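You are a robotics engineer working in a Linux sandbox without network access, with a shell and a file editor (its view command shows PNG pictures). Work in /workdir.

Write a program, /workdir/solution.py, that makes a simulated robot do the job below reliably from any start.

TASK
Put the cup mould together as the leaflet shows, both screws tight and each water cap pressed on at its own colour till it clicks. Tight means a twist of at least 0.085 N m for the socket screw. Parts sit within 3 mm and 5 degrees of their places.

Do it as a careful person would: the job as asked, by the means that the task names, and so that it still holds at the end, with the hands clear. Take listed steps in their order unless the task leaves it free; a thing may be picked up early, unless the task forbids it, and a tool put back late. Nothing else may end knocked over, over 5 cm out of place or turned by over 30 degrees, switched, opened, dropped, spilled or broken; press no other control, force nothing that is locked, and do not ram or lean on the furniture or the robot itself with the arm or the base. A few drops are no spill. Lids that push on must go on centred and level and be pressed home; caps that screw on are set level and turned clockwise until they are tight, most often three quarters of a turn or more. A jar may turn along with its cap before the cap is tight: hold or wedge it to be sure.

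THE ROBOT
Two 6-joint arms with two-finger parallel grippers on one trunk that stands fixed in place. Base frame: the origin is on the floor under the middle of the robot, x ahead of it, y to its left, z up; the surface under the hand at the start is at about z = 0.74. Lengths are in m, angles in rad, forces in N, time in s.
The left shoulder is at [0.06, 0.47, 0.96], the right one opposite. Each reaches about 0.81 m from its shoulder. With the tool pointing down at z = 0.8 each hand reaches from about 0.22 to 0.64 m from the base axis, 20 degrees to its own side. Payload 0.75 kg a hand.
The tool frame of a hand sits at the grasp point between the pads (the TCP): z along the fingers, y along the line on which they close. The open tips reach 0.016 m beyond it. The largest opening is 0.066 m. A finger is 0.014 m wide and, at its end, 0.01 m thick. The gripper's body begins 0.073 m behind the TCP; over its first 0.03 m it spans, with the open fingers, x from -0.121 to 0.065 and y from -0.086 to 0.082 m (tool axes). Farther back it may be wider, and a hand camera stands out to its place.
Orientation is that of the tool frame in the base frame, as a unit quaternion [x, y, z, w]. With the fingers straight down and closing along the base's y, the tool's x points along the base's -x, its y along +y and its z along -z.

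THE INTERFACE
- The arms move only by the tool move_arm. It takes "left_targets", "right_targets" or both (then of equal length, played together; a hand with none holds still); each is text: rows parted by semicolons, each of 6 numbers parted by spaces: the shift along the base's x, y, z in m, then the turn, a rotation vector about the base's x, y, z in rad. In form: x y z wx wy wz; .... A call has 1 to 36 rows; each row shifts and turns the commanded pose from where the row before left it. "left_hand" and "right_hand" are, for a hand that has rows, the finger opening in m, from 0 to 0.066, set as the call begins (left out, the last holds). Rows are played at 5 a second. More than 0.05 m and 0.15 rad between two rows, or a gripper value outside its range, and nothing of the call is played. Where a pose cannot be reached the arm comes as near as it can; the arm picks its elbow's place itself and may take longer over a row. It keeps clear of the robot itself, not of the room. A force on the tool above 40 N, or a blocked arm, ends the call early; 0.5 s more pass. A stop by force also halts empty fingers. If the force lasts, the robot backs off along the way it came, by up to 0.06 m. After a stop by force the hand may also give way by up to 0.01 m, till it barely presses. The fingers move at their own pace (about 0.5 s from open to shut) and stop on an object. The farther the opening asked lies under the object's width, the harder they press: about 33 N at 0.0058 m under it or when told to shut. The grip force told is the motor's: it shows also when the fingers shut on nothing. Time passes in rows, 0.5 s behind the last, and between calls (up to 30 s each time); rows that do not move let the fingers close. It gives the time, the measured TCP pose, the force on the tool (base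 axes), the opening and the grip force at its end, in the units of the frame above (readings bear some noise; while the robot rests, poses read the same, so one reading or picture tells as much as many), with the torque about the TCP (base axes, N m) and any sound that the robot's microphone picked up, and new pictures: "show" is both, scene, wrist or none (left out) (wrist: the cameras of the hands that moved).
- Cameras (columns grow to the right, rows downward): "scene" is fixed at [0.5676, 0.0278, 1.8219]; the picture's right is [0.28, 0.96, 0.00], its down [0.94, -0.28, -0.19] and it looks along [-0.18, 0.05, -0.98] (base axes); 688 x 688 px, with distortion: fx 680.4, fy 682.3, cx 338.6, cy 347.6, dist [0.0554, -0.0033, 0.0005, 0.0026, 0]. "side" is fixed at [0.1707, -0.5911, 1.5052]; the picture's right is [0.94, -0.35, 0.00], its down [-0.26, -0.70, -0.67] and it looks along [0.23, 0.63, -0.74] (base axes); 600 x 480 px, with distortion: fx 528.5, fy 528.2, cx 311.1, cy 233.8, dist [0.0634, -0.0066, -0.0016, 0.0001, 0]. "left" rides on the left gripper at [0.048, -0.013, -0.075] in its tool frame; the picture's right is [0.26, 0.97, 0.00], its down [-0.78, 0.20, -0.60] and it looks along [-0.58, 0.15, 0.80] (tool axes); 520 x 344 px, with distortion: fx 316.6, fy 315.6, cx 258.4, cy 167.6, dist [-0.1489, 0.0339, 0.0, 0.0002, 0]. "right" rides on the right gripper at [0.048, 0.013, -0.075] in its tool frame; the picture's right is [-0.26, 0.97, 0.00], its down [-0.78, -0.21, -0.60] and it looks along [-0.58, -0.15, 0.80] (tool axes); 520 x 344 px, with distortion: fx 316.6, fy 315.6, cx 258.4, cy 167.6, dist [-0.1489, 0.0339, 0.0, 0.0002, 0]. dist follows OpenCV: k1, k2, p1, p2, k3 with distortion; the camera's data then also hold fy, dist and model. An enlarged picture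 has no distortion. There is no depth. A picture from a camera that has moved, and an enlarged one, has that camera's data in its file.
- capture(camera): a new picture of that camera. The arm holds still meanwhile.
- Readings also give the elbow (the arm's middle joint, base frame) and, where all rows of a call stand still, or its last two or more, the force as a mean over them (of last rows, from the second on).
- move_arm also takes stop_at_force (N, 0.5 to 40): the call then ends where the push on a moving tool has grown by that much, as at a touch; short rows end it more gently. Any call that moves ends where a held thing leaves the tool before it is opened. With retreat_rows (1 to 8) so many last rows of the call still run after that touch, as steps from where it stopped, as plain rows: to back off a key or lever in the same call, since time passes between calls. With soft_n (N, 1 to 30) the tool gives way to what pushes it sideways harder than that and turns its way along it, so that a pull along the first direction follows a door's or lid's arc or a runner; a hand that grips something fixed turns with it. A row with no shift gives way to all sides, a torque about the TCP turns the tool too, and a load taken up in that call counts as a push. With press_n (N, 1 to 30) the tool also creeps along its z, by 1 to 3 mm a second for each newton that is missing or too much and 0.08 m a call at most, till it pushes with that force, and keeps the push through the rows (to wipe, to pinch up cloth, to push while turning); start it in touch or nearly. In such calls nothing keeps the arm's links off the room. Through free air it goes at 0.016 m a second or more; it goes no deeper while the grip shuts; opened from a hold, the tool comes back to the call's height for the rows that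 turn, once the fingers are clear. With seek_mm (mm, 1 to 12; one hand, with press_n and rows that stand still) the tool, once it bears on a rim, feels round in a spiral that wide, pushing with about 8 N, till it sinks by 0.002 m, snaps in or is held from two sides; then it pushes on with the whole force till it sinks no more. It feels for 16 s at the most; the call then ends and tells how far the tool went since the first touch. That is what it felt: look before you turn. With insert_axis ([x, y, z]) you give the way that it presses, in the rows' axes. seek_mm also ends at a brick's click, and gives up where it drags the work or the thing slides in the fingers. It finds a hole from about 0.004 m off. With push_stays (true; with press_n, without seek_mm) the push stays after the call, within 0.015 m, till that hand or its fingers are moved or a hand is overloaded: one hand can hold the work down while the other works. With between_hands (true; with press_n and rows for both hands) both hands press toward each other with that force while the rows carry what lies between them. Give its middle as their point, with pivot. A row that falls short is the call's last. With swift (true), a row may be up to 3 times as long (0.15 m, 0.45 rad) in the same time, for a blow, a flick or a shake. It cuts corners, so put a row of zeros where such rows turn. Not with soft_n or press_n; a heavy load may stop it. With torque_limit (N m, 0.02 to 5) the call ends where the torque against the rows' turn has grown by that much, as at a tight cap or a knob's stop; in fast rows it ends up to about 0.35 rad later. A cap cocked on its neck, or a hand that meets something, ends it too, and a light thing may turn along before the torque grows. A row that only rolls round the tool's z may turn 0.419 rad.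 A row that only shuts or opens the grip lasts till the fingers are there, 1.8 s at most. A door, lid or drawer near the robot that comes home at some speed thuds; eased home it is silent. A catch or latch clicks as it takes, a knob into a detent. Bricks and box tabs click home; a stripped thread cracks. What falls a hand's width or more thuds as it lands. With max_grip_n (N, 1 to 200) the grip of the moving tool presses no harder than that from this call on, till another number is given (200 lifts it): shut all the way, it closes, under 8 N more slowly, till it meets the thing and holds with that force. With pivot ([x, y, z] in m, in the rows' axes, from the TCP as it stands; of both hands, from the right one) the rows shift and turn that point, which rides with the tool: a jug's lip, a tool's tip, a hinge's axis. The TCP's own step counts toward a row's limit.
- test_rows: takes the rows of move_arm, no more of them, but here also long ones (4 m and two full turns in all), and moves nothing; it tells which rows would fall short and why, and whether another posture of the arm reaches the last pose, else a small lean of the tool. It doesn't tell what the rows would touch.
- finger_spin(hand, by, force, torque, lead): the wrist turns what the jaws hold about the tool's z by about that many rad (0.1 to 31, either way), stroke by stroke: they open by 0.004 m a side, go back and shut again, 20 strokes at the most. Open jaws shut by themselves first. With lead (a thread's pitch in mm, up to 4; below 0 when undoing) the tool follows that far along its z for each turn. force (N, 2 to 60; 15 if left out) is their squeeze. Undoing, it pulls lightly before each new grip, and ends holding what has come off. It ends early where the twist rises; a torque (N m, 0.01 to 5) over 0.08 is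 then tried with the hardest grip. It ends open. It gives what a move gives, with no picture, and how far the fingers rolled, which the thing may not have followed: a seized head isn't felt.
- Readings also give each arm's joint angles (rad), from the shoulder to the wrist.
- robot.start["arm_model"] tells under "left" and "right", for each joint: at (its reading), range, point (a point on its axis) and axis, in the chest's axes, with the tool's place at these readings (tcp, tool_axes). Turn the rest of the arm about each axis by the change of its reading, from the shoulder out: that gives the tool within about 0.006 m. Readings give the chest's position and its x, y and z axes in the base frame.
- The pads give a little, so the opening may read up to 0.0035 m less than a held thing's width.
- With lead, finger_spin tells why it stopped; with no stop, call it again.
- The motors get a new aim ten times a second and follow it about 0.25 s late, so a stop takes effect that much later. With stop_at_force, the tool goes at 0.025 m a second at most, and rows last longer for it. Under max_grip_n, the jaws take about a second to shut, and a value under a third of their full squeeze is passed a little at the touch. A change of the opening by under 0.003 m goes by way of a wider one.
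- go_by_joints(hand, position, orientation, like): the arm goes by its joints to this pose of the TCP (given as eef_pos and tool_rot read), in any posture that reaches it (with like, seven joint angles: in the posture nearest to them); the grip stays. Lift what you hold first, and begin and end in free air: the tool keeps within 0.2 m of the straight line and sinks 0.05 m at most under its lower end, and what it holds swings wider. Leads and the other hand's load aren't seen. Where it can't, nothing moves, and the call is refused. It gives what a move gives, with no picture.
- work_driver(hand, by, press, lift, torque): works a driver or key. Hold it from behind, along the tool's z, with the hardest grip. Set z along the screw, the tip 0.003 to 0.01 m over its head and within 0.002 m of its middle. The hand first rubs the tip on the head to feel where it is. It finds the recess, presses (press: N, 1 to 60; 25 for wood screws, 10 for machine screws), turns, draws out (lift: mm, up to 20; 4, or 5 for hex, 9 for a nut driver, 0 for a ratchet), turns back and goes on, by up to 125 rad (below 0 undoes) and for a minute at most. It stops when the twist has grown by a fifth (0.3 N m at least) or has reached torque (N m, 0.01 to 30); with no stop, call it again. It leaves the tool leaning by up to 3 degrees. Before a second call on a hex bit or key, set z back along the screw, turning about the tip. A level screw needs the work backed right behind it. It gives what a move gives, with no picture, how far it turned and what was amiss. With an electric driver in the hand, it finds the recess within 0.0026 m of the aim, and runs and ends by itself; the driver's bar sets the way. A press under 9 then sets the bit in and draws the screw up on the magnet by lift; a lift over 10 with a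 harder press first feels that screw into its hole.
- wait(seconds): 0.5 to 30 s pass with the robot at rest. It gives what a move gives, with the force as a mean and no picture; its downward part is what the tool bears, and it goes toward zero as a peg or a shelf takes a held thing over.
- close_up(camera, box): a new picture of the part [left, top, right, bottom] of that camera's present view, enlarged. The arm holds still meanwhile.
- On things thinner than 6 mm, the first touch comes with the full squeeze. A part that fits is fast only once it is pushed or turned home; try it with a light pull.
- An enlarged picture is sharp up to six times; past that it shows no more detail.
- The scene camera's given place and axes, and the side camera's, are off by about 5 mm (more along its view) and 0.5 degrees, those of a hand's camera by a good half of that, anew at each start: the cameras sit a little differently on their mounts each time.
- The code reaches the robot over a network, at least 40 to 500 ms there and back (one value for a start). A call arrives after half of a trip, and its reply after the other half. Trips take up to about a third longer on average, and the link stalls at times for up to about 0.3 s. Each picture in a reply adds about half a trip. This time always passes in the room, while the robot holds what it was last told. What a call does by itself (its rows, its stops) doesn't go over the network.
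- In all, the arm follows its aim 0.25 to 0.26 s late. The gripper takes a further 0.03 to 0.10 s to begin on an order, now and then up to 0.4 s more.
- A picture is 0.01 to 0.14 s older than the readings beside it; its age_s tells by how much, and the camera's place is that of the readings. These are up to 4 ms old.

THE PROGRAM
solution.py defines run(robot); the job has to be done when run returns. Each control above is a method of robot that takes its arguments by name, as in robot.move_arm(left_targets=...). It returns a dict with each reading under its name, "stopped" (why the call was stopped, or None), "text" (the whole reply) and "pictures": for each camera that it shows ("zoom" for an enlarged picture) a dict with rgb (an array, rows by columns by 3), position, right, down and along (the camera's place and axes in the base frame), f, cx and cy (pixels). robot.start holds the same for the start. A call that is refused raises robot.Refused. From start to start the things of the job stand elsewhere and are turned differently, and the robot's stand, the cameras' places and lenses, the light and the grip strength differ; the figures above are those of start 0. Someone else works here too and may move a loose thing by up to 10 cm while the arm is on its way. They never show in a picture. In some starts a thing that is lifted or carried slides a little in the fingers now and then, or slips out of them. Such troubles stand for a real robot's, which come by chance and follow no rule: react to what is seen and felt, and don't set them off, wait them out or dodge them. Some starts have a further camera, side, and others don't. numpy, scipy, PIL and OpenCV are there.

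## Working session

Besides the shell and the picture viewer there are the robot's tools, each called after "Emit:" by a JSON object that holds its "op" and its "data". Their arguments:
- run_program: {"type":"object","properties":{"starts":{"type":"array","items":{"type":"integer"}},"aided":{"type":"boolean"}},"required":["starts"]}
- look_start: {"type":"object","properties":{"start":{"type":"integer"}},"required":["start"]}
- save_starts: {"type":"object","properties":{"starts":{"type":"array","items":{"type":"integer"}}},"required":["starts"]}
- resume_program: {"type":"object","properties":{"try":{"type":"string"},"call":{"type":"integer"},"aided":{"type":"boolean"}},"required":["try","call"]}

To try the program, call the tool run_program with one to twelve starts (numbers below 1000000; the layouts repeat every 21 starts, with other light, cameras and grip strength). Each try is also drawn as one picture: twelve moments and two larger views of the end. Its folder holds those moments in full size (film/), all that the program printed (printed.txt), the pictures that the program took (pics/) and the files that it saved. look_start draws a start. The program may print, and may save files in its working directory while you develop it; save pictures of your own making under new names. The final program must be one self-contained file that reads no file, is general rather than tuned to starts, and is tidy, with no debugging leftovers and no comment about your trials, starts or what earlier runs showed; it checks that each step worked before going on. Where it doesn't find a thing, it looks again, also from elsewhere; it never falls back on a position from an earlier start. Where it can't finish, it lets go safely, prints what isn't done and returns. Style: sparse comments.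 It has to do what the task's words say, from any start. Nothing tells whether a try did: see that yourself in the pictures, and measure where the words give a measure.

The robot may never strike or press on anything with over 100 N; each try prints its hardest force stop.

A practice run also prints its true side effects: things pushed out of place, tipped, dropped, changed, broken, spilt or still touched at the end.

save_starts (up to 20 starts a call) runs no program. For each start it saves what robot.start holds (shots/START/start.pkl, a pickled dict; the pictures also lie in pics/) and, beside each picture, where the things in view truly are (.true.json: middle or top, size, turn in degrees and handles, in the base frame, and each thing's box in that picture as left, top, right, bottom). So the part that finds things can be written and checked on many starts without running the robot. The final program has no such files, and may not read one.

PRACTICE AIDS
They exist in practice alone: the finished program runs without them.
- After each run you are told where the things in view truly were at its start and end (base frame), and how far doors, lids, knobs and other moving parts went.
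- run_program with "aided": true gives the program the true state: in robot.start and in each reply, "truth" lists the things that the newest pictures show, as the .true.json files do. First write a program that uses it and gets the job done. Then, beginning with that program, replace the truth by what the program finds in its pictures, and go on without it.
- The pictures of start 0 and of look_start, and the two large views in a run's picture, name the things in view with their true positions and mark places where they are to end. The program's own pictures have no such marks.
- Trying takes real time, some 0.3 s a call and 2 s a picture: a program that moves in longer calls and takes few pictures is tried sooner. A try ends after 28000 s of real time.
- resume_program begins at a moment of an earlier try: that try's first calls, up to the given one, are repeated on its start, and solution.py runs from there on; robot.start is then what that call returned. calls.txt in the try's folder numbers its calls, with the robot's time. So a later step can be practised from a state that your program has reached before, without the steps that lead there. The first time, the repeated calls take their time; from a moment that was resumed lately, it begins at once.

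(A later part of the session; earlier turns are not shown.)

```bash
cd /workdir; grep -n "TROUBLE\|NOTE\|TEXT\| left \| right \|found" runs/034_start124/log.txt | sed -n 18,110p | cut -c1-260
```

```text
96:[37 p21 105s 213r 41c] screw right 50.0 [(np.float64(4.8), np.float64(0.39), 0.024, 0.055, 0.025, 0.0), (np.float64(1.9), np.float64(2.36), 0.024, 0.055, 0.025, 0.0)] [ 0.6665 -0.0541  0.74  ] [ 0.34 -0.1   0.74] False
115:[63 p27 166s 269r 46c] core right 15.0 [(np.float64(0.7), np.float64(-0.13), 0.044, 0.055, 0.038, 0.0), (np.float64(5.0), np.float64(2.49), 0.044, 0.055, 0.03, 0.0)] [ 0.3438 -0.2533  0.74  ] [ 0.4698 -0.0064  0.752 ] True
145:[96 p35 227s 313r 49c] core left 8.0 [(np.float64(0.0), np.float64(-1.05), 0.044, 0.055, 0.025, 0.0), (np.float64(4.9), np.float64(0.79), 0.044, 0.055, 0.064, 0.0)] [ 0.3775 -0.0274  0.74  ] [0.4697 0.0536 0.752 ] True
148:[101 p36 247s 323r 50c] TROUBLE the core is not where it was
155:[105 p37 255s 336r 54c]    found core 0.48 [ 0.3748 -0.095   0.74  ] [ 0. -0.  1.]
161:[114 p43 278s 355r 59c] NOTE examined core True 0.61 [ 0.3758 -0.095   0.767 ] [0. 0. 1.]
162:[114 p43 278s 356r 59c] core left 22.0 [(np.float64(0.5), np.float64(-0.79), 0.044, 0.055, 0.034, 0.0), (np.float64(4.9), np.float64(0.79), 0.044, 0.055, 0.064, 0.0)] [ 0.3758 -0.095   0.74  ] [0.4697 0.0536 0.752 ] True
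193:[146 p51 336s 401r 65c] ring right 29.0 [(np.float64(1.3), np.float64(1.18), 0.052, 0.055, 0.038, 0.0), (np.float64(5.8), np.float64(2.75), 0.052, 0.055, 0.044, 0.0)] [ 0.514  -0.1507  0.74  ] [0.4697 0.0536 0.772 ] True
224:[183 p59 410s 452r 69c] ring right 15.0 [(np.float64(2.1), np.float64(-0.78), 0.052, 0.055, 0.025, 0.0), (np.float64(5.9), np.float64(2.36), 0.052, 0.055, 0.044, 0.0)] [ 0.3549 -0.3659  0.74  ] [ 0.4698 -0.0064  0.772 ] True
254:[210 p67 460s 502r 76c] pillar left 22.0 [(np.float64(0.0), np.float64(-0.52), 0.026, 0.055, 0.032, 0.0), (np.float64(0.0), np.float64(0.79), 0.026, 0.055, 0.064, 0.0)] [0.6067 0.1239 0.744 ] [0.4696 0.0956 0.752 ] True
283:[245 p75 530s 549r 79c] pillar left 29.0 [(np.float64(0.0), np.float64(-0.65), 0.026, 0.055, 0.032, 0.0), (np.float64(0.1), np.float64(0.39), 0.026, 0.055, 0.064, 0.0)] [0.6068 0.079  0.744 ] [ 0.4699 -0.0484  0.752 ] True
312:[279 p83 585s 583r 82c] stripper left 8.0 [(np.float64(1.8), np.float64(0.0), 0.066, 0.055, 0.025, 0.0), (np.float64(5.5), np.float64(0.0), 0.066, 0.055, 0.06, 0.0)] [0.3828 0.4209 0.74  ] [0.4697 0.0236 0.772 ] True
322:[291 p86 612s 599r 83c]       TEXT stopped in row 17 (left hand): the held thing left the tool; the commanded pose is now the measured one
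323:[291 p86 612s 599r 83c] TROUBLE the left arm was stopped: stopped in row 17 (left hand): the held thing left the tool; the commanded pose is now the measured one
386:[312 p98 652s 636r 94c]    found screw 0.49 [0.5173 0.1469 0.752 ] [-0.  0.  1.]
540:[331 p106 728s 703r 119c]    found screw 0.45 [ 0.4991 -0.0882  0.752 ] [ 0. -0.  1.]
623:[339 p110 755s 734r 135c]    found screw 0.48 [0.4099 0.0846 0.752 ] [-0.  0.  1.]
641:[341 p111 762s 740r 138c]    found stripper 0.6 [0.574  0.0242 0.7556] [-0.56  0.    0.83]
643:[341 p111 762s 745r 141c] stripper left 0.0 [(np.float64(2.2), np.float64(0.0), 0.031, 0.055, 0.075, 0.0), (np.float64(0.7), np.float64(3.14), 0.031, 0.055, 0.038, 0.0)] [0.574  0.0242 0.7556] [0.42 0.38 0.74] False
653:[351 p113 788s 758r 142c]       TEXT stopped in row 8 (left hand): the held thing left the tool; the commanded pose is now the measured one
654:[351 p113 788s 758r 142c] TROUBLE the left arm was stopped: stopped in row 8 (left hand): the held thing left the tool; the commanded pose is now the measured one
673:[355 p114 801s 767r 145c]    found stripper 0.76 [0.562  0.0234 0.74  ] [ 0. -0.  1.]
675:[355 p114 801s 767r 145c] TROUBLE no way to reach the stripper
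694:[358 p115 806s 773r 148c]    found stripper 0.63 [0.5623 0.0237 0.74  ] [ 0. -0.  1.]
696:[358 p115 806s 773r 148c] TROUBLE no way to reach the stripper
715:[361 p116 812s 779r 151c]    found stripper 0.53 [0.5629 0.023  0.74  ] [ 0. -0.  1.]
717:[361 p116 812s 779r 151c] TROUBLE no way to reach the stripper
761:[376 p127 830s 805r 158c]    found stripper 0.5 [0.5635 0.0231 0.74  ] [-0. -0.  1.]
895:[420 p147 942s 889r 178c] TROUBLE no way to reach the stripper
946:[445 p164 1004s 976r 217c] NOTE examined screw False 0.28 [ 0.566  -0.074   0.7443] [ 0.61 -0.78  0.11]
951:[456 p170 1040s 1016r 233c] NOTE examined screw False 0.09 [ 0.5633 -0.0373  0.7443] [ 0.14 -0.98  0.11]
956:[467 p176 1082s 1058r 245c] NOTE examined screw False 0.09 [0.5704 0.1004 0.7443] [-0.83 -0.55  0.11]
961:[476 p182 1112s 1085r 258c] NOTE examined screw False 0.11 [0.5669 0.0231 0.7443] [0.06 0.99 0.11]
1057:[486 p187 1168s 1150r 289c]    found screw 0.56 [ 0.5906 -0.0745  0.7429] [-0.96 -0.26  0.11]
1063:[499 p193 1208s 1181r 302c] NOTE examined screw True 0.27 [ 0.5661 -0.0727  0.7443] [ 0.61 -0.78  0.11]
1103:[503 p195 1231s 1202r 314c]    found screw 0.42 [ 0.561  -0.0624  0.7429] [ 0.51 -0.85  0.11]
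1109:[513 p201 1259s 1241r 334c] NOTE examined screw True 0.29 [ 0.5662 -0.0727  0.7443] [ 0.61 -0.78  0.11]
1244:[529 p208 1337s 1303r 365c]    found screw 0.43 [ 0.4425 -0.1151  0.7429] [-0.85 -0.52  0.11]
1250:[541 p214 1373s 1335r 379c] NOTE examined screw True 0.21 [ 0.423  -0.1063  0.7443] [-0.99 -0.12  0.11]
1323:[549 p218 1420s 1383r 402c]    found stripper 0.43 [0.2581 0.378  0.766 ] [-1. -0.  0.]
1337:[553 p220 1436s 1402r 414c] TROUBLE no way to reach the stripper
1388:[579 p237 1503s 1476r 449c] NOTE examined screw False 0.16 [ 0.566  -0.073   0.7443] [ 0.61 -0.78  0.11]
1393:[590 p243 1538s 1507r 465c] NOTE examined screw False 0.06 [0.5488 0.001  0.7443] [-0.99 -0.12  0.11]
1398:[601 p249 1580s 1548r 481c] NOTE examined screw False 0.09 [0.5704 0.1004 0.7443] [-0.83 -0.55  0.11]
1403:[613 p255 1622s 1580r 492c] NOTE examined screw False 0.13 [0.2551 0.4137 0.7443] [-0.   -0.99  0.11]
1650:[645 p268 1778s 1758r 562c]    found stripper 0.45 [0.2297 0.1259 0.766 ] [-1.  0. -0.]
1679:[655 p273 1815s 1815r 585c] TROUBLE no way to reach the stripper
1730:[680 p290 1879s 1913r 620c] NOTE examined screw False 0.16 [ 0.566  -0.074   0.7443] [ 0.61 -0.78  0.11]
1735:[691 p296 1915s 1960r 638c] NOTE examined screw False 0.06 [ 0.5488 -0.002   0.7443] [-0.99 -0.12  0.11]
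1740:[702 p302 1958s 2004r 650c] NOTE examined screw False 0.1 [0.5704 0.0994 0.7443] [-0.83 -0.55  0.11]
1745:[714 p308 1996s 2043r 662c] NOTE examined screw False 0.09 [0.255  0.1546 0.7443] [ 0.14 -0.98  0.11]
2069:[754 p325 2188s 2263r 755c]    found stripper 0.42 [0.2571 0.4061 0.766 ] [-1. -0. -0.]
2083:[758 p327 2203s 2282r 765c] TROUBLE no way to reach the stripper
2134:[783 p344 2267s 2369r 802c] NOTE examined screw False 0.17 [ 0.5666 -0.0736  0.7443] [ 0.6  -0.79  0.11]
2139:[794 p350 2304s 2404r 816c] NOTE examined screw False 0.09 [ 0.5633 -0.0373  0.7443] [ 0.14 -0.98  0.11]
2144:[805 p356 2342s 2438r 828c] NOTE examined screw False 0.1 [0.5704 0.0994 0.7443] [-0.83 -0.55  0.11]
2148:[817 p362 2381s 2473r 841c] NOTE examined screw False 0.13 [0.2541 0.4353 0.7443] [0.   0.99 0.11]
2487:[859 p380 2591s 2668r 949c] TROUBLE the stripper is not in sight
2488:[859 p380 2591s 2668r 949c] NOTE gave up: the stripper is not in sight
2489:[862 p380 2608s 2673r 949c] NOTE end
```

View /workdir/runs/034_start124/film.png

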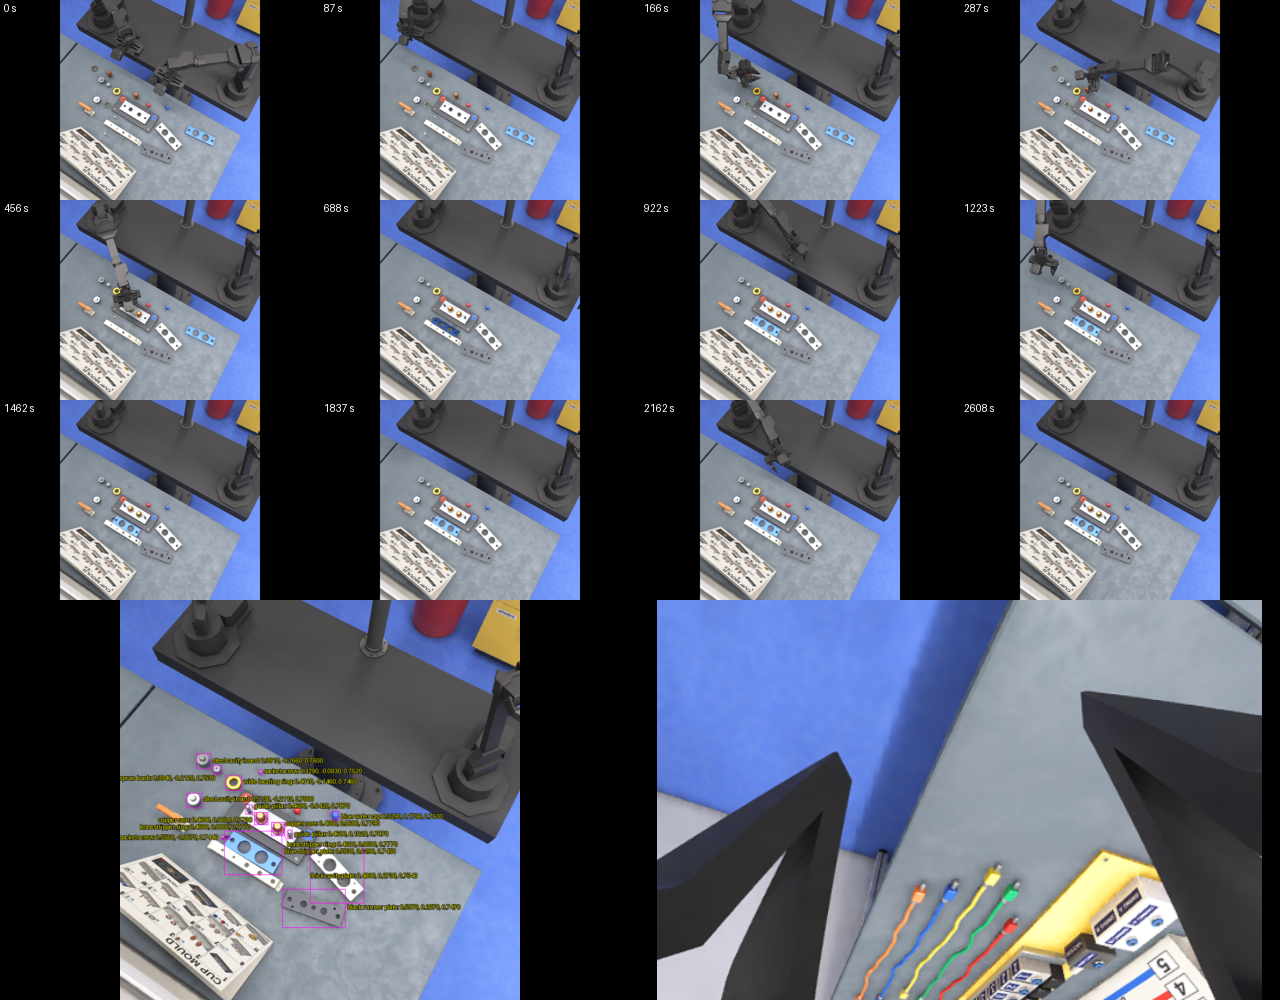

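```bash
cd /workdir; cat src/plan.py
```

```text
# For each kind: its width where it is held, the heights over its foot at which the fingertips may end,
# and the top of the band on which they bear (mm).
HOLD = {"core": (30, [22.5], 30), "ring": (38, [2.5], 9), "pillar": (12, [29, 41], 68), "stripper": (52, [2.5], 10),
        "cavity": (52, [12, 16], 28), "insert": (18, [29.8], 38), "runner": (52, [3], 14), "screw": (10, [16, 18.5, 13], 23.5),
        "bush": (24, [15.5], 24.3), "collar": (48, [2.8], 10.8), "red cap": (22, [6], 17.5), "blue cap": (22, [6], 17.5),
        "head": (10, [18.7], 23.5)}
# A plate can also be held by the web between its two big holes.
WEB = {"stripper": 21.4, "cavity": 22.6, "runner": 41.7}
PAD = np.array([(-6.3, 0, 0), (-6.3, 0, 15.3), (7.7, 0, 15.3), (7.7, 0, 0)]) * MM
LEANS = np.radians([0, 8, 15, 22, 29, 36, 41, 46, 50, 54])
LOOK_BACK = 0.055


def block_points(*sections, step):
    """Points on the skin of a body given by its sections, (y, x0, x1, z0, z1) in mm."""
    sections, P = np.array(sections, float), []
    ys = np.linspace(*sections[[0, -1], 0], 2 + int(np.ptp(sections[:, 0]) / step))
    for y in ys:
        x0, x1, z0, z1 = (np.interp(y, sections[:, 0], c) for c in sections.T[1:])
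        xs, zs = (np.linspace(a, b, 2 + int((b - a) / step)) for a, b in ((x0, x1), (z0, z1)))
        P += [(x, y, z) for x in xs for z in zs if x in (x0, x1) or z in (z0, z1) or y in ys[[0, -1]]]
    return np.array(P) * MM


@lru_cache
def hand_points(side, opening, step=7):
    """Points on the hand's skin, in the tool frame: rail, camera, bracket with its strut, wrist and fingers."""
    camera = 13 if side == "right" else -13
    P = [block_points((-84, -21, 21, -104, -75), (-25, -32, 32, -104, -75), (25, -32, 32, -104, -75),
                      (84, -21, 21, -104, -75), step=step),
         block_points((camera - 12, 32, 66, -99, -74), (camera + 12, 32, 66, -99, -74), step=step),
         block_points((-28, -120, -56, -138, -95), (28, -120, -56, -138, -95), step=1.5 * step),
         block_points((-15, -56, -32, -120, -95), (15, -56, -32, -120, -95), step=step),
         block_points((-33, -36, 36, -235, -104), (33, -36, 36, -235, -104), step=2 * step)]
    sections = np.array([(15.3, -6.3, 7.7, 0, 10), (-2, -6.8, 8, 0, 10), (-38, -19, 20, 3, 25), (-50, -28, 29, 6, 25),
                         (-75, -24, 24, 6, 26)])
    for z in np.r_[15.3:-8:-0.4 * step, -10:-75:-step]:
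        x0, x1, y0, y1 = (np.interp(-z, -sections[:, 0], c) for c in sections.T[1:])
        rim = [(x, y) for x in np.linspace(x0, x1, 4) for y in (y0, y1)] + [(x, (y0 + y1) / 2) for x in (x0, x1)]
        P.append(np.array([(x, s * (opening / MM / 2 + y), z) for x, y in rim for s in (1, -1)]) * MM)
    return np.vstack(P)


# With `skew`, they come askew and turn the part straight as they shut.
Hold = namedtuple("Hold", "cost lean tool width openings skew", defaults=[np.eye(4)])


def holds(kind):
    """The ways to hold a part, each with the tool's pose in the part's frame."""
    width, heights, top = HOLD[kind]
    plate = kind in PLATES
    styles = [(0.5 * k, 0, width, height, (14, 9, 6), LEANS) for k, height in enumerate(heights)]
    if plate:
        styles.append((30, np.pi / 2, WEB[kind], top - 7, (10,), LEANS[:5]))
    out = []
    for cost, heading, width, height, margins, leans in styles:
        for lean, shift in product(leans, (-0.001,) if plate else np.arange(-0.008, 0.0041, 0.002)):
            R = tool_rot(0, lean)
            T = pose(R, [shift - R[0] @ PINCH, 0, height * MM - (PAD @ R[2]).min()])
            x, _, z = apply(T, PAD[::-1]).T
            bearings = top * MM - np.interp(np.linspace(-0.003, 0.003, 5), np.maximum.accumulate(x), z, 1, 1)
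            if bearings[2] > 0.0028:
                slight = np.mean((0.004 / np.maximum(bearings, 0.001)) ** 2)
                out.append(Hold(cost + 5 * lean ** 2 + ((shift + 0.001) / 0.005) ** 2 + slight, lean, pose(rz(heading)) @ T,
                                width * MM, [(width + m) * MM for m in margins]))
    return out


def hold_at(cost, lean, x, z, width):
    R = tool_rot(0, lean)
    return Hold(cost, lean, pose(R, np.array([x, 0, z]) * MM - R @ PINCH), width * MM, [(width + m) * MM for m in (14, 9, 6)])


def side_holds(kind):
    """The ways to hold a plate from any of its four long sides."""
    plate, out = SHAPES[kind][0], []
    for quarters, lean in product(range(4), np.radians(np.arange(-45, 64, 9))):
        width, height = np.roll((2 * plate.hi[1], plate.hi[2]), quarters)
        R = tool_rot(0, lean)
        for depth in {min(height - 0.003, d) for d in (0.011, 0.018)}:
            tool = inv(rolled(kind, quarters)) @ pose(R, [-R[0] @ PINCH, 0, height - depth - (PAD @ R[2]).min()])
            if plate.gap(apply(tool, hand_points("left", width + 0.004))).min() > 0.0015:
                out.append(Hold(25 * (abs(lean) - 0.75) ** 2 + 0.02 / depth, lean, tool, width, [width + m * MM for m in (14, 9, 6)]))
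    return out


def flank(kind):
    """The radii and the rising heights of a round part's outer side, in mm."""
    profile = SHAPES[kind][0].profile / MM
    radii, heights = profile[:profile[:, 1].argmax() + 1].T
    return radii, heights + 1e-6 * np.arange(len(heights))


def straddles(kind, tool, opening):
    x, y, z = apply(tool, hand_points("left", opening, 3)).T / MM
    return all(np.hypot(x, y) > np.interp(z, *flank(kind)[::-1], 0, 0))


def nips():
    """Ways to catch a screw's head with the fingers askew: standing close behind a wall, or lying on the table."""
    deep = [hold for hold in HOLDS["screw"] if 0.015 < apply(hold.tool, PAD)[:, 2].min() < 0.017]
    tries = list(product(deep, np.radians([-24, -16, -8, 8, 16, 24])))
    for side, lean, angle in product((1, -1), np.radians(np.arange(36, 145, 9)), np.radians(np.arange(-84, 85, 12))):
        beyond = (side * (PAD - PINCH) @ tool_rot(0, side * lean)[0]).max() / MM
        tries.append((hold_at(3, side * lean, side * (3.5 - beyond), 20.5, 10), angle))
    for hold, angle in tries:
        skew = pose(rot((angle, 0, 0)), (20.5 - 8.5 * np.sin(angle) ** 4) * MM * UP) @ pose(p=-20.5 * MM * UP)
        openings = [o for o in np.arange(0.04, 0.015, -0.004) if straddles("screw", skew @ hold.tool, o - 0.005)][-2:]
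        if openings:
            yield hold._replace(cost=hold.cost + 40 * angle ** 2, openings=openings, skew=skew)


@lru_cache
def loose_holds(kind):
    """All manner of ways to hold a part, across it or from end to end, so as to lay it down anew."""
    if kind in PLATES:
        return side_holds(kind)
    (radii, heights), out = flank(kind), list(nips()) if kind == "screw" else []
    for low, high, taper in zip(heights, heights[1:], np.abs(np.diff(radii))):
        if high - low > 5 + 4 * taper:
            stations = np.linspace(low + 2.5, high - 2.5, min(int((high - low) / 8) + 1, 4)) if high - low > 8 else [(low + high) / 2]
            for z, lean, depth in product(stations, np.radians(np.arange(-180, 180, 12)), (1.5, -1)):
                radius = np.interp(z, heights, radii)
                hold = hold_at(0.3 * (1.5 - depth) + 8 / radius + taper, lean, depth * np.sin(lean), z, 2 * radius)
                out += [hold] * straddles(kind, hold.tool, hold.width + 0.0015)
    if radii[0] == 0 and heights[-1] < 56:
        for side, depth in product((1, -1), (-1, 1.5)):
            hold = hold_at(6, 0, 0, -depth, heights[-1])
            out.append(hold._replace(tool=pose(rot((side * np.pi / 2, 0, 0)), heights[-1] / 2 * MM * UP) @ hold.tool,
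                                     openings=[min(opening, OPEN) for opening in hold.openings]))
    return out


def set_downs(kind):
    """The postures in which a part may be set down, each with a cost."""
    if kind in PLATES:
        return [(0, np.eye(4)), *((20, on_end(kind, s)) for s in (1, -1)), *((40, rolled(kind, q)) for q in (1, 2, 3))]
    rests = [] if kind in ("ring", "collar") else [T for T in SHAPES[kind][0].rests() if T[2, 2] > -0.3]
    return [(0, np.eye(4))] + [(20, pose(rz(yaw)) @ T) for T in rests for yaw in np.arange(6) * np.pi / 3]


HOLDS = {kind: holds(kind) for kind in HOLD}
HOLDS["key"] = [hold_at(5 * lean ** 2, lean, 1.5, KEY - 10, 16) for lean in np.radians(np.arange(0, 67, 6))]
END_HOLDS = [hold_at(0, lean, -27, KEY - 10, 16)._replace(openings=[0.05]) for lean in np.radians([48, 54, 60])]


def yaw_of(T):
    return np.arctan2(T[1, 0], T[0, 0])


def upright(yaw, foot):
    return pose(rz(yaw), foot)


CELL, FAR, UNIT = 0.003, 0.018, 0.00015
CORNER, CELLS = np.array([0.1, -0.75, TABLE - 0.006]), (270, 500, 92)


def in_units(gaps):
    return (np.clip(gaps, -FAR, FAR) / UNIT).round().astype(np.int8)


@lru_cache(60)
def imprint(solid, place):
    T = np.reshape(place, (4, 4))
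    P = apply(T, solid.skin)
    lo, hi = (np.clip((p - CORNER) / CELL, 0, CELLS).astype(int) for p in (P.min(0) - FAR, P.max(0) + FAR + CELL))
    box = tuple(map(slice, lo, hi))
    cells = CORNER + CELL * np.mgrid[box].reshape(3, -1).T
    return box, in_units(solid.gap(apply(inv(T), cells)).reshape(hi - lo))


class Room:
    """How far each place over the table lies from the nearest thing, up to FAR."""

    def __init__(self, bodies):
        self.bodies = bodies
        self.field = np.empty(CELLS, np.int8)
        self.field[:] = in_units(CORNER[2] - TABLE + CELL * np.arange(CELLS[2]))
        for solids, T in bodies:
            for box, gaps in (imprint(s, tuple(T.flat)) for s in solids):
                np.minimum(self.field[box], gaps, out=self.field[box])

    def gap(self, P):
        return UNIT * map_coordinates(self.field, np.moveaxis((P - CORNER) / CELL, -1, 0), float, order=1, mode="nearest")

    def rise(self, kind, place):
        """How far a part must be lifted to pass over what stands near it."""
        reach, foot = np.linalg.norm(SHAPES[kind][0].hi[:2]) + 0.03, apply(place, SHAPES[kind][-1].skin)[:, 2].min()
        P = np.vstack([apply(T, s.skin) for solids, T in self.bodies for s in solids if solids is not SHAPES["leaflet"]])
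        return max(P[np.hypot(*(P - place[:3, 3])[:, :2].T) < reach, 2].max(initial=0) + 0.01 - foot, 0.025)


# `turn` is about the part's own axis. The empty hand comes or goes by `back` along its fingers;
# `way` is the lift and the way back with the part.
Stance = namedtuple("Stance", "cost turn opening back way")
Plan = namedtuple("Plan", "cost arm hold take put")
NO_STANCE = Stance(np.inf, np.eye(4), OPEN, 0, (0, 0))
NO_PLAN = Plan(np.inf, None, None, None, None)
LOW_WAYS = [(0.005, 0.06), (0.02, 0.06), (0.005, 0.1), (0.02, 0.1), (0.005, 0.14)]


def strain(arm, poses):
    """A cost for an elbow that is nearly straight and a wrist that is little bent or far rolled."""
    q = arm.joints(poses)
    cost = (np.maximum(0.95 - q[..., 2], 0) / 0.3) ** 2 + (np.maximum(0.55 - q[..., 4], 0) / 0.2) ** 2 + q[..., 5] ** 2 / 3
    return np.where(arm.reaches(poses), cost, np.inf)


def crowding(room, P):
    """A cost for how near points come to things or, less so, to the table; infinite where they touch."""
    height, gaps = P[..., 2] - TABLE, room.gap(P)
    table = np.where(gaps > height - 0.0002, 0.003, 0)
    nearest = (gaps + table).min(-1)
    cost = np.maximum(0.01 / np.maximum(nearest + 0.001, 1e-4) - 0.6, 0) ** 2
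    return np.where((nearest > 0.0004) & (height.min(-1) > 0.0012), cost, np.inf)


def good_enough(choices, rate):
    """The cost and the best of the choices, which are rated in turn till one is good; later ones cost more."""
    best = (np.inf, choices[0])
    for k, choice in enumerate(choices):
        if best[0] > 1.5 * k + 0.5 or k == 0:
            best = min(best, (rate(choice) + 1.5 * k, choice), key=first)
    return best


def turns(kind, T, mould):
    """The turns about a part's own axis that make no matter, with a cost for each."""
    if kind == "key":
        offs = np.radians(np.tile(np.arange(-21, 22, 7), 2))
        return offs + np.repeat([0, np.pi], 7), 20 * offs ** 2
    if kind in PLATES:
        return np.array([0, np.pi]), 0
    return (yaw_of(mould) - yaw_of(T)) * (abs(T[2, 2]) > 0.99) + np.radians(np.arange(0, 360, 7.5)), 0


class Stances:
    """The ways for one hand to take a part from T, or to put it there."""

    def __init__(self, room, arm, kind, T, taking, holds=None):
        self.room, self.arm, self.kind, self.holds, self.known = room, arm, kind, holds or HOLDS[kind], {}
        rise = room.rise(kind, T)
        self.ways = [(rise, 0.0)] + (LOW_WAYS if taking else [])
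        angles, extra = turns(kind, T, room.bodies[0][1])
        self.turns = np.array([pose(rz(a)) for a in angles])
        self.skews = [hold.skew if taking else np.eye(4) for hold in self.holds]
        tools = T @ self.turns @ (np.array(self.skews) @ [hold.tool for hold in self.holds])[:, None]
        costs = extra + 40 * tools[..., 2, 1] ** 2 + [[3 * arm.mishaps[kind, hold.lean]] for hold in self.holds]
        high = tools.copy()
        high[..., 2, 3] = TRAVEL + 0.03
        fit = (tools[..., 2, 2] < -0.38) & (np.abs(tools[..., 2, 1]) < 0.55) & (arm.joints(high)[..., 4] > LOWEST[4])
        costs[~fit], T = np.inf, tools[fit]
        costs[fit] += strain(arm, np.array([T, raised(T, 0.025 if taking else rise), backed(T, LOOK_BACK)])).max(0)
        self.tools, self.costs, self.bounds = tools, costs, costs.copy()
        for h, hold in enumerate(self.holds):
            fit = costs[h] < np.inf
            if fit.any():
                P = apply_each(tools[h, fit], hand_points(arm.side, hold.openings[-1], 30))
                self.bounds[h, fit] += crowding(room, P)

    def best(self, h):
        """The best stance with hold h."""
        if h not in self.known:
            best = NO_STANCE
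            for y in np.argsort(self.bounds[h])[:12]:
                if self.bounds[h, y] < best.cost - 0.5:
                    best = min(best, self.closely(h, y, best.cost - self.costs[h, y]), key=first)
            self.known[h] = best
        return self.known[h]

    def least(self):
        """The cost of the best hold and stance."""
        costs, best = np.array([hold.cost for hold in self.holds]), np.inf
        bounds = costs + self.bounds.min(1)
        for h in np.argsort(bounds):
            if bounds[h] < 0.8 * best - 1:
                best = min(best, costs[h] + self.best(h).cost)
        return best

    def rate(self, poses, P):
        poses = np.array(poses)
        return crowding(self.room, apply_each(poses, P).reshape(-1, 3)) if self.arm.reaches(poses).all() else np.inf

    def closely(self, h, y, limit):
        arm, hold, tool = self.arm, self.holds[h], self.tools[h, y]
        skin = apply(inv(hold.tool), np.vstack([s.skin for s in SHAPES[self.kind]]))

        def loaded(way):
            poses = arm.way_up(tool, *way)
            free = len(spaced(way[0])) - 1
            part = self.room.gap(apply_each(np.array(poses[free:]), skin)).min()
            return self.rate(poses, hand_points(arm.side, hold.width)) if part > 0.0025 else np.inf

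        near = [backed(tool, d) for d in (0, 0.012, 0.03)]
        cost, opening = good_enough(hold.openings, lambda o: self.rate(near, hand_points(arm.side, o)))
        if cost >= limit:
            return NO_STANCE
        far, back = good_enough((LOOK_BACK, 0.1, 0.14),
                                lambda d: self.rate(arm.way_up(tool, 0, d)[3:], hand_points(arm.side, opening)))
        if far >= limit:
            return NO_STANCE
        out, way = good_enough(self.ways, loaded)
        return Stance(self.costs[h, y] + max(cost, far, out), self.turns[y] @ self.skews[h], opening, back, way)


def carry(takes, puts, best=NO_PLAN):
    """The best plan that joins the two, if it beats the one given."""
    bounds = np.array([hold.cost for hold in takes.holds]) + takes.bounds.min(1) + 1.5 * puts.bounds.min(1)
    for h in np.argsort(bounds):
        if bounds[h] < 0.85 * best.cost - 0.5 and takes.best(h).cost < np.inf:
            hold, take, put = takes.holds[h], takes.best(h), puts.best(h)
            best = min(best, Plan(hold.cost + take.cost + 1.5 * put.cost, takes.arm, hold, take, put), key=first)
    return best


def stroke(room, arm, hold, foot, step, least, most):
    """The cost and the falling headings of the best stroke about the upright through foot; its sizes are in degrees."""
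    yaws, best = np.radians(np.arange(360, -360, -step)), (np.inf, None)
    tools = np.array([upright(yaw, foot) for yaw in yaws]) @ hold.tool
    strains = strain(arm, np.array([tools, raised(tools, 0.02)])).max(0)
    fit = strains < 4
    if fit.any():
        P = hand_points(arm.side, hold.openings[0], 14)
        fit[fit] = room.gap(apply_each(tools[fit], P[P[:, 2] < 0])).min(1) > 0.005
    for n in range(round(least / step), round(most / step) + 1, 2):
        for i in np.flatnonzero(np.convolve(fit, np.ones(n + 1), "valid") > n):
            best = min(best, (hold.cost + 300 / (n * step) + strains[i:i + n + 1].mean(), yaws[i:i + n + 1]), key=first)
    return best
```

```bash
cd /workdir; cat src/order.py; cat src/parts.py; cat dev/sn.py
```

```text
# In the leaflet's order: the part, its places (mm, the mould's axes), the height of its foot there,
# and the height at which it meets a rim on the way down.
Step = namedtuple("Step", "kind places foot rim")
STEPS = [Step("core", [(30, 0), (-30, 0)], 12, 32),
         Step("ring", [(30, 0), (-30, 0)], 32, 54),
         Step("pillar", [(72, 0), (-72, 0)], 12, 32),
         Step("stripper", [(0, 0)], 32, 82),
         Step("cavity", [(0, 0)], 42, 82),
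         Step("insert", [(30, 0), (-30, 0)], 42, 70),
         Step("runner", [(0, 0)], 70, 82),
         Step("screw", [(57, 17), (-57, -17)], 70, 84),
         Step("bush", [(0, 0)], 70.5, 84),
         Step("collar", [(0, 0)], 84, 96),
         Step("red cap", [(112, -36)], 12, 28),
         Step("blue cap", [(-112, -36)], 12, 28)]
STAGE = {step.kind: k for k, step in enumerate(STEPS)}
SCREW_HOME, SCREW = 0.066, 0.024
DETOUR = 30
Move = namedtuple("Move", "thing plan goal final")


def makeshift(thing):
    """The cost of taking a part by another than its usual holds."""
    return 5 if thing.kind == "screw" or thing.fallen else 2 * DETOUR


class Planner:
    """Chooses the next move: a part into the mould, or to a handier spot on the table."""

    def __init__(self, world, arms):
        self.world, self.arms, self.times, self.laid = world, arms, {}, []
        feet = np.vstack([apply(t.T, s.skin) for t in world.things if t.kind != "leaflet" for s in t.solids])
        self.table = ConvexHull(feet[:, :2]).equations

    def waiting(self, kind=None):
        return [t for t in self.world.things if t.loose and not t.placed and kind in (None, t.kind)]

    def goals(self, kind):
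        """The places for this kind that are still empty."""
        step, side = STEPS[STAGE[kind]], (self.world.red_side if "cap" in kind else 1, 1)
        goals = [self.world.one("base").T @ pose(p=np.r_[np.multiply(place, side), step.foot] * MM) for place in step.places]
        filled = [t.T[:2, 3] for t in self.world.things if t.placed and t.kind == kind]
        return [G for G in goals if all(np.linalg.norm(p - G[:2, 3]) > 0.01 for p in filled)]

    def foreseen(self, stage, *but):
        """The bodies as they will stand when that step begins."""
        stay = [t.body for t in self.world.things if t not in but and (t.placed or STAGE.get(t.kind, stage) >= stage)]
        return stay + [(SHAPES[step.kind], G) for step in STEPS[:stage] for G in self.goals(step.kind)]

    def stances(self, bodies, kind, T, taking):
        room = Room(bodies)
        return [Stances(room, arm, kind, T, taking) for arm in self.arms]

    def take_cost(self, thing, bodies):
        """The cost of taking the part by a usual hold or, where that is dear, by any."""
        room = Room(bodies)
        cost = min(Stances(room, arm, thing.kind, thing.T, True).least() for arm in self.arms)
        for arm in self.arms if thing.round and cost > 20 + makeshift(thing) else ():
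            cost = min(cost, makeshift(thing) + Stances(room, arm, thing.kind, thing.T, True, loose_holds(thing.kind)).least())
        return cost

    def time_for(self, thing, stage):
        """The step at which the part is best picked up: the growing mould may bar the way to it, or to where it falls."""
        if thing not in self.times:
            x, y, _ = apply(inv(self.world.one("base").T), thing.middle)
            hemmed_in = abs(x) < 0.085 and 0 < y < RACK_BEHIND[1, 3]
            extra, growth = (3, 0.4 if hemmed_in else 0.08) if thing.kind == "screw" else (DETOUR, 0)
            own, costs = STAGE[thing.kind], {}
            for k in range(own, stage - 1, -1):
                if k == own or costs[own] > extra + 2:
                    costs[k] = extra * (k < own) + self.take_cost(thing, self.foreseen(k, thing)) * (1 + growth * k)
            self.times[thing] = min(costs, key=costs.get, default=own)
            log("   time for", thing.kind, {k: round(c) if c < 1e9 else c for k, c in costs.items()}) if len(costs) > 1 else 0  #D
        return self.times[thing]

    def direct(self, thing, goal, bodies):
        """The best plan to carry the part to its goal, and the cost of doing so directly or by a detour."""
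        takes, puts = self.stances(bodies, thing.kind, thing.T, True), self.stances(bodies, thing.kind, goal, False)
        plan = NO_PLAN
        for pair in zip(takes, puts):
            plan = carry(*pair, plan)
        if plan.cost < DETOUR:
            return plan, plan.cost
        return plan, min(plan.cost, DETOUR + min(s.least() for s in takes) + 1.5 * min(s.least() for s in puts))

    def spots(self, kind, bodies, arms, distance=0.54, crosswise=False):
        """Free places on the table, those first that are roomy and handy for these arms."""
        if kind == "key":
            return [upright(yaw, p) for p in self.world.rack_holes() for yaw in np.arange(6) * np.pi / 6]
        points = np.array([(x, y, TABLE) for x in np.arange(*AREA[:, 0], 0.02) for y in np.arange(*AREA[:, 1], 0.02)])
        yaws = np.radians(np.arange(0, 180, 30)) if kind in PLATES else [0]
        poses = np.array([upright(yaw, p) for p in points for yaw in yaws])
        skin = SHAPES[kind][0].skin
        P = apply_each(poses, skin[::1 + len(skin) // 60])
        inside = np.all([(P[..., :2] @ side[:2]).max(1) < -side[2] for side in self.table], 0)
        poses, clear = poses[inside], gap(P[inside], bodies, 0.08).min(1)
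        costs = ((0.08 - clear) / 0.025) ** 2
        for arm in arms:
            d = (poses[:, :3, 3] - SHOULDER[arm.side]) * (1, 1, 0)
            costs += ((np.linalg.norm(d, axis=1) - distance) / 0.09) ** 2
            if kind in PLATES:
                costs += 2 * (1 - ((d * poses[:, :3, int(crosswise)]).sum(1) ** 2 / (d * d).sum(1)))
        out = []
        for T in poses[np.argsort(costs)][clear[np.argsort(costs)] > 0.012]:
            if all(np.linalg.norm((T - U)[:3, 3]) > 0.035 or abs(wrap(yaw_of(T) - yaw_of(U))) > 0.6 for U in out):
                out.append(T)
                if len(out) == 12:
                    break
        return out

    def detour(self, thing, goal):
        """The best move to a spot from which the part can be taken to its goal when its time comes."""
        kind, best, least = thing.kind, None, np.inf
        now, then = self.world.bodies(thing), self.foreseen(STAGE[kind], thing)
        room, later = Room(now), Room(then)
        for takes, puts in product(self.stances(now, kind, thing.T, True), self.stances(then, kind, goal, False)):
            bound = takes.least() + 1.5 * puts.least()
            for spot in self.spots(kind, now, (takes.arm, puts.arm)) if bound < least else ():
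                if bound + 4 < least:
                    plan = carry(takes, Stances(room, takes.arm, kind, spot, False))
                    if plan.cost < least:
                        cost = plan.cost + carry(Stances(later, puts.arm, kind, spot, True), puts).cost
                        if cost < least:
                            best, least = Move(thing, plan, spot, False), cost
        return best

    def lay_anew(self, thing):
        """A move that sets a round part down, by any hold that will do, where the usual holds can take it."""
        kind, bodies, best, least = thing.kind, self.world.bodies(thing), None, np.inf
        room, later, holds = Room(bodies), Room(self.foreseen(STAGE[kind], thing)), loose_holds(kind)
        for arm in self.arms:
            takes = Stances(room, arm, kind, thing.T, True, holds)
            bound = takes.least()
            for (extra, posture), spot in product(set_downs(kind), self.spots(kind, bodies, [arm], 0.44)[:8]):
                if bound + extra + 10 < least:
                    T = spot @ posture
                    then = extra + Stances(later, arm, kind, T, True).least()
                    if bound + then < least:
                        plan = carry(takes, Stances(room, arm, kind, T, False, holds))
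                        if plan.cost + then < least:
                            best, least = Move(thing, plan, T, False), plan.cost + then
        return best

    def turn_over(self, thing):
        """A move that lays a plate the right way up or, failing that, leads there: it goes by way of standing on end."""
        kind, bodies = thing.kind, self.world.bodies(thing)
        room, holds = Room(bodies), loose_holds(kind)
        spots = {arm: self.spots(kind, bodies, [arm], 0.47, True) for arm in self.arms}

        def best_move(arm, T, extra, count):
            takes, best = Stances(room, arm, kind, T, True, holds), (np.inf, None)
            for goal in (spot @ posture for spot in spots[arm][:count] for cost, posture in set_downs(kind) if cost == extra):
                plan = carry(takes, Stances(room, arm, kind, goal, False, holds)) if takes.bounds.min() < np.inf else NO_PLAN
                if plan.cost + extra < best[0]:
                    then = best_move(arm, goal, extra - 20, 3)[0] if extra else 0
                    best = min(best, (plan.cost + then, Move(thing, plan, goal, False)), key=first)
            return best

        for extra in (0, 20, 40):
            move = min((best_move(arm, thing.T, extra, 12 - extra // 5) for arm in self.arms), key=first)[1]
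            if move:
                return move

    def aside(self, thing):
        move = next(filter(None, (self.detour(thing, goal) for goal in self.goals(thing.kind))), None)
        cost = move.plan.cost - makeshift(thing) if move else np.inf
        anew = thing.round and cost > 15 and self.lay_anew(thing)
        return anew if anew and anew.plan.cost < cost else move

    def next_move(self, stage):
        kind = STEPS[stage].kind
        for thing in self.waiting():
            if thing.overturned and self.laid.count(thing) < 6:
                self.laid.append(thing)
                move = self.turn_over(thing)
                if move:
                    return move
            if thing.kind != kind and self.time_for(thing, stage) <= stage:
                self.times[thing] = STAGE[thing.kind]
                move = self.aside(thing)
                if move:
                    return move
        things, goals, options = self.waiting(kind), self.goals(kind), []
        for (i, thing), (j, goal) in product(enumerate(things), enumerate(goals)):
            plan, cost = self.direct(thing, goal, self.world.bodies(thing))
            then = 0
            if cost < np.inf and len(things) == len(goals) == 2:
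                then = self.direct(things[1 - i], goals[1 - j], [*self.world.bodies(*things), (thing.solids, goal)])[1]
            options.append((cost + min(then, 500), cost, Move(thing, plan, goal, True)))
        for _, cost, move in sorted(options, key=first):
            dear = cost - DETOUR - makeshift(move.thing)
            if move.thing.round and dear > 15 and move.thing not in self.laid:
                self.laid.append(move.thing)
                anew = self.lay_anew(move.thing)
                if anew and anew.plan.cost < dear:
                    return anew
            detour = self.detour(move.thing, move.goal) if cost < move.plan.cost else None
            if detour or move.plan.cost < np.inf:
                return detour or move
        for thing, other in product(things, self.waiting()):
            if 0 < np.linalg.norm(other.middle - thing.middle) < 0.15:
                move = self.take_cost(thing, self.world.bodies(thing, other)) < np.inf and self.aside(other)
                if move:
                    return move
        raise Trouble(f"no way to reach the {kind}" if things else f"the {kind} is not in sight")

    def refuge(self, arm):
        """A stance and a spot for setting down what the hand holds."""
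        kind, bodies = arm.load.kind, self.world.bodies(arm.load)
        room, found = Room(bodies), []
        for (extra, posture), (k, spot) in product(set_downs(kind), enumerate(self.spots(kind, bodies, [arm]))):
            stance = Stances(room, arm, kind, spot @ posture, False, [arm.hold]).best(0)
            found.append((stance.cost + extra + 0.3 * k, stance, spot @ posture))
        if not found or min(found, key=first)[0] == np.inf:
            raise Trouble(f"no room to set the {kind} down")
        return min(found, key=first)[1:]

    def strokes(self, screw):
        """The arm, hold and falling headings that give the longest stroke with a good bite on the screw's head."""
        room, foot = Room(self.world.bodies(screw)), [*screw.T[:2, 3], TABLE + SCREW_HOME]
        found = [(*stroke(room, arm, hold, foot, 7.5, 45, 180), arm, hold) for arm, hold in product(self.arms, HOLDS["head"])]
        cost, yaws, arm, hold = min(found, key=first)
        if cost == np.inf:
            raise Trouble("no way to turn the screw")
        return arm, hold, yaws

    def key_stroke(self, arm, hold, screw):
        room = Room(self.world.bodies(self.world.one("key")))
        return stroke(room, arm, hold, [*screw.T[:2, 3], TABLE + SCREW_HOME + SCREW], 2.5, 70, 110)

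    def key_plans(self, screws):
        """The plan to take the key from its holder and, if the other hand must work it, the plan to take it over."""
        key, best = self.world.one("key"), (np.inf,)
        room = Room(self.world.bodies(key))
        for arm, other in (self.arms, self.arms[::-1]):
            takes = Stances(room, arm, "key", key.T, True)
            ends = Stances(room, other, "key", key.T, True, END_HOLDS)
            for h, hold in enumerate(takes.holds):
                cost = sum(self.key_stroke(arm, hold, screw)[0] for screw in screws)
                if cost < best[0]:
                    take = takes.best(h)
                    best = min(best, (cost + take.cost, Plan(0, arm, hold, take, take), None), key=first)
                for e, end in enumerate(END_HOLDS):
                    fetch = ends.best(e)
                    if hold.lean + end.lean > 1.75 and cost + fetch.cost + DETOUR < best[0]:
                        best = (cost + fetch.cost + DETOUR, Plan(0, other, end, fetch, fetch), (arm, hold))
        if best[0] == np.inf:
            raise Trouble("no way to work the key")
        return best[1:]

    def meeting(self, giver, taker, hold):
        """The key's pose, in the giver's terms, in which the two hands meet at most ease."""
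        heading, height = -np.sign(SHOULDER[giver.side][1]) * np.pi / 2, TRAVEL + 0.036 - giver.hold.tool[2, 3]
        places = grid((X, 0.1, 0.025), (Y, 0.1, 0.025)) + (0.38, 0, height)
        poses = np.array([upright(heading + turn, p) for p in places for turn in (-0.3, -0.15, 0, 0.15, 0.3)])
        tools = ((giver, poses @ giver.hold.tool), (taker, poses @ HALF_TURN @ hold.tool))
        return poses[sum(strain(arm, T) + strain(arm, backed(T, LOOK_BACK)) for arm, T in tools).argmin()]
SCREW_HOLE = (57, 17)
NIPPLE = (112, -36)
KEY, KEY_FOOT, HOLDER = 108, 4, 45
MASS = {"stripper": 0.15, "cavity": 0.4, "runner": 0.25}
SHEET = [(-210, 0, 10), (210, 0, 10), (210, 145, 267), (-210, 145, 267)]
SHAPES = {
    "core": [Turned(solid((10.8, 0), (12, 1.2), (12, 20), (15, 20), (15, 30), (14, 30), (10.8, 52), (9, 54)))],
    "ring": [Turned([(16.5, 0), (17.9, 0), (19, 1.1), (19, 8.9), (17.9, 10), (16.5, 10), (15.4, 8.9), (15.4, 1.1),
                     (16.5, 0)])],
    "pillar": [Turned(solid((4.5, 0), (6, 1.5), (6, 68), (4.5, 70)))],
    "insert": [Turned(solid((17.7, 0), (19, 1.3), (19, 27.3), (18.5, 27.8), (9, 27.8), (9, 38), (7.5, 40)))],
    "screw": [Turned(solid((2.3, 0), (3, 0.7), (3, 18), (5, 18), (5, 23.5), (4.5, 24)), [(3.3, 24)])],
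    "bush": [Turned(solid((4.9, 0), (6, 1.1), (6, 13.5), (12, 13.5), (12, 24.3), (10.8, 25.5)), [(2.9, 25.5)])],
    "collar": [Turned([(13.6, 0), (22.8, 0), (24, 1.2), (24, 10.8), (22.8, 12), (13.6, 12), (12.4, 10.8), (12.4, 1.2),
                       (13.6, 0)])],
    **dict.fromkeys(("red cap", "blue cap"), [Turned(solid((10.9, 0), (10.9, 17.5), (9.5, 17.5), (9.5, 23.6), (6.5, 27)))]),
    "stripper": [slab(170, 52, 0, 10, pair(72, 0, 13.5) + pair(30, 0, 39.6))],
    "cavity": [slab(170, 52, 0, 28, pair(72, 0, 12.9) + pair(30, 0, 38.4) + pair(*SCREW_HOLE, 5.8))],
    "runner": [slab(170, 52, 0, 14, pair(72, 0, 12.8) + pair(30, 0, 19.3) + pair(*SCREW_HOLE, 6.7) + [(0, 0, 12.4)])],
    "base": [slab(180, 64, 12, 32, pair(72, 0, 12.4) + pair(30, 0, 24.4), foot=False),
             bevelled(269.6, 115.8, 0, 12.15, 1.1, [(s * NIPPLE[0], NIPPLE[1], 33.9) for s in (1, -1)]),
             *[Turned(solid((4.45, 12), (4.45, 27), (3.4, 28)), at=(s * NIPPLE[0], NIPPLE[1], 0)) for s in (1, -1)],
             *[Turned(solid((4.55, 13.9), (2, 14)), at=(s * x, y, 0)) for s in (1, -1)
               for x, y in ((120, 44), (60, -47))]],
    "rack": [slab(230, 28, 2.5, 26, [(-100, 0, 13.8), (-55, 0, 13.8), (-10, 0, 13.6), (35, 0, 7.2), (75, 0, 7.2)],
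                  foot=False), slab(254, 28, 0, 2.5, foot=False)],
    "holder": [slab(32, 32, 3, HOLDER, [(0, 0, 8)]), slab(56, 32, 0, 3, marks=pair(21.4, 0, 7), foot=False)],
    "key": [pebble((80.2, 16, 20), KEY - 10, 3.75), smooth([*hexagon(4.85, 0)[1:], *hexagon(4.85, KEY - 20)[1:]])],
    "leaflet": [Hull(SHEET + [(x, 150, 0) for x, _, _ in SHEET[:2]] + [(x, -4, 0) for x, _, _ in SHEET[:2]],
                     sides(SHEET))],
}
THREADED = [Turned(SHAPES["screw"][0].profile / MM, [(3.3, 24), *((3, z) for z in np.arange(1.5, 17, 2.2))])]
SOCKET = [socket(5.2, 20.4, 24, 6.6)]


def fingers(opening, margin=0.0):
    """Both fingers in the tool frame; with a margin they only serve to hide things."""
    out = []
    for s in (1, -1):
        def rim(x0, x1, y0, y1, z):
            corners = ((x1 + margin, y0 - margin), (x0 - margin, y0 - margin), (x0 - margin, y1 + margin),
                       (x1 + margin, y1 + margin))
            return [np.array((x, s * (opening / MM / 2 + y), z)) for x, y in corners]
        tip, mid = rim(-0.9, 9.1, 0, 1.3, 15.3 + margin), rim(-19, 19.6, 4.7, 24.7, -38)
        lines = [(a, a + (b - a) * k) for a, b, k in zip(tip, mid, (0.8, 1, 0.1, 0.6))] + [tip[:2]]
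        out.append(Hull(tip + mid, lines))
        if margin:
            out.append(Hull(mid + rim(-25, 26, 5.5, 24, -44) + rim(-28, 29, 6, 24, -50) + rim(-28, 29, 6, 24, -58)
                            + rim(-22, 22, 6, 26, -75)))
    return out


exec(open('dev/dl.py').read())
def picfiles(run): return sorted((f for f in glob.glob(f'runs/{run}/pics/*.png') if '/000_' not in f),key=lambda f:int(f.split('/')[-1].split('_')[0]))
def pic(run,p):
    f=picfiles(run)[p-1]; j=json.load(open(f[:-3]+'json')) if os.path.exists(f[:-3]+'json') else None
    return cv2.imread(f)[...,::-1].copy(),j
import os
def snaps(run): return {s['p']:s for s in pickle.load(open(f'runs/{run}/log.pkl','rb'))[1]}
def snapview(run,p,S=None):
    s=(S or snaps(run))[p]; rgb,j=pic(run,p)
    v=View(dict(j,rgb=rgb)); v.T=s['tool']@s['mount']; v.q=s['q']; return v,s
def snapworld(s):
    w=World(None); w.things=[]
    for k,T,pl in s['things']:
        t=Thing(k,T.copy()); t.placed=pl; w.things.append(t)
    w.corrections=s['corrections']; return w
def sceneview(run,p,corr,white=None):
    rgb,j=pic(run,p); v=View(dict(j,rgb=rgb)); v.T=corr@v.T; v.white=table_colour(v) if white is None else white; return v
def snaparm(s):
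    a=Arm.__new__(Arm); a.side=s['side']; a.errors=s['errors'].copy(); a.cov=s['cov'].copy(); a.mount=s['mount']; a.load=None
    a.reading={a.side+'_joint angles':np.insert(s['q']*JOINT_SIGN[a.side],2,0),a.side+'_gripper_width':s['width']}; return a
def handview(run,p,S,w):
    v,s=snapview(run,p,S); a=snaparm(s); a.locate(v,w.bodies(w.one('leaflet')),doubt=0.001); v.white=table_colour(v,[a.own_fingers(),*w.bodies()]); return v,a
```

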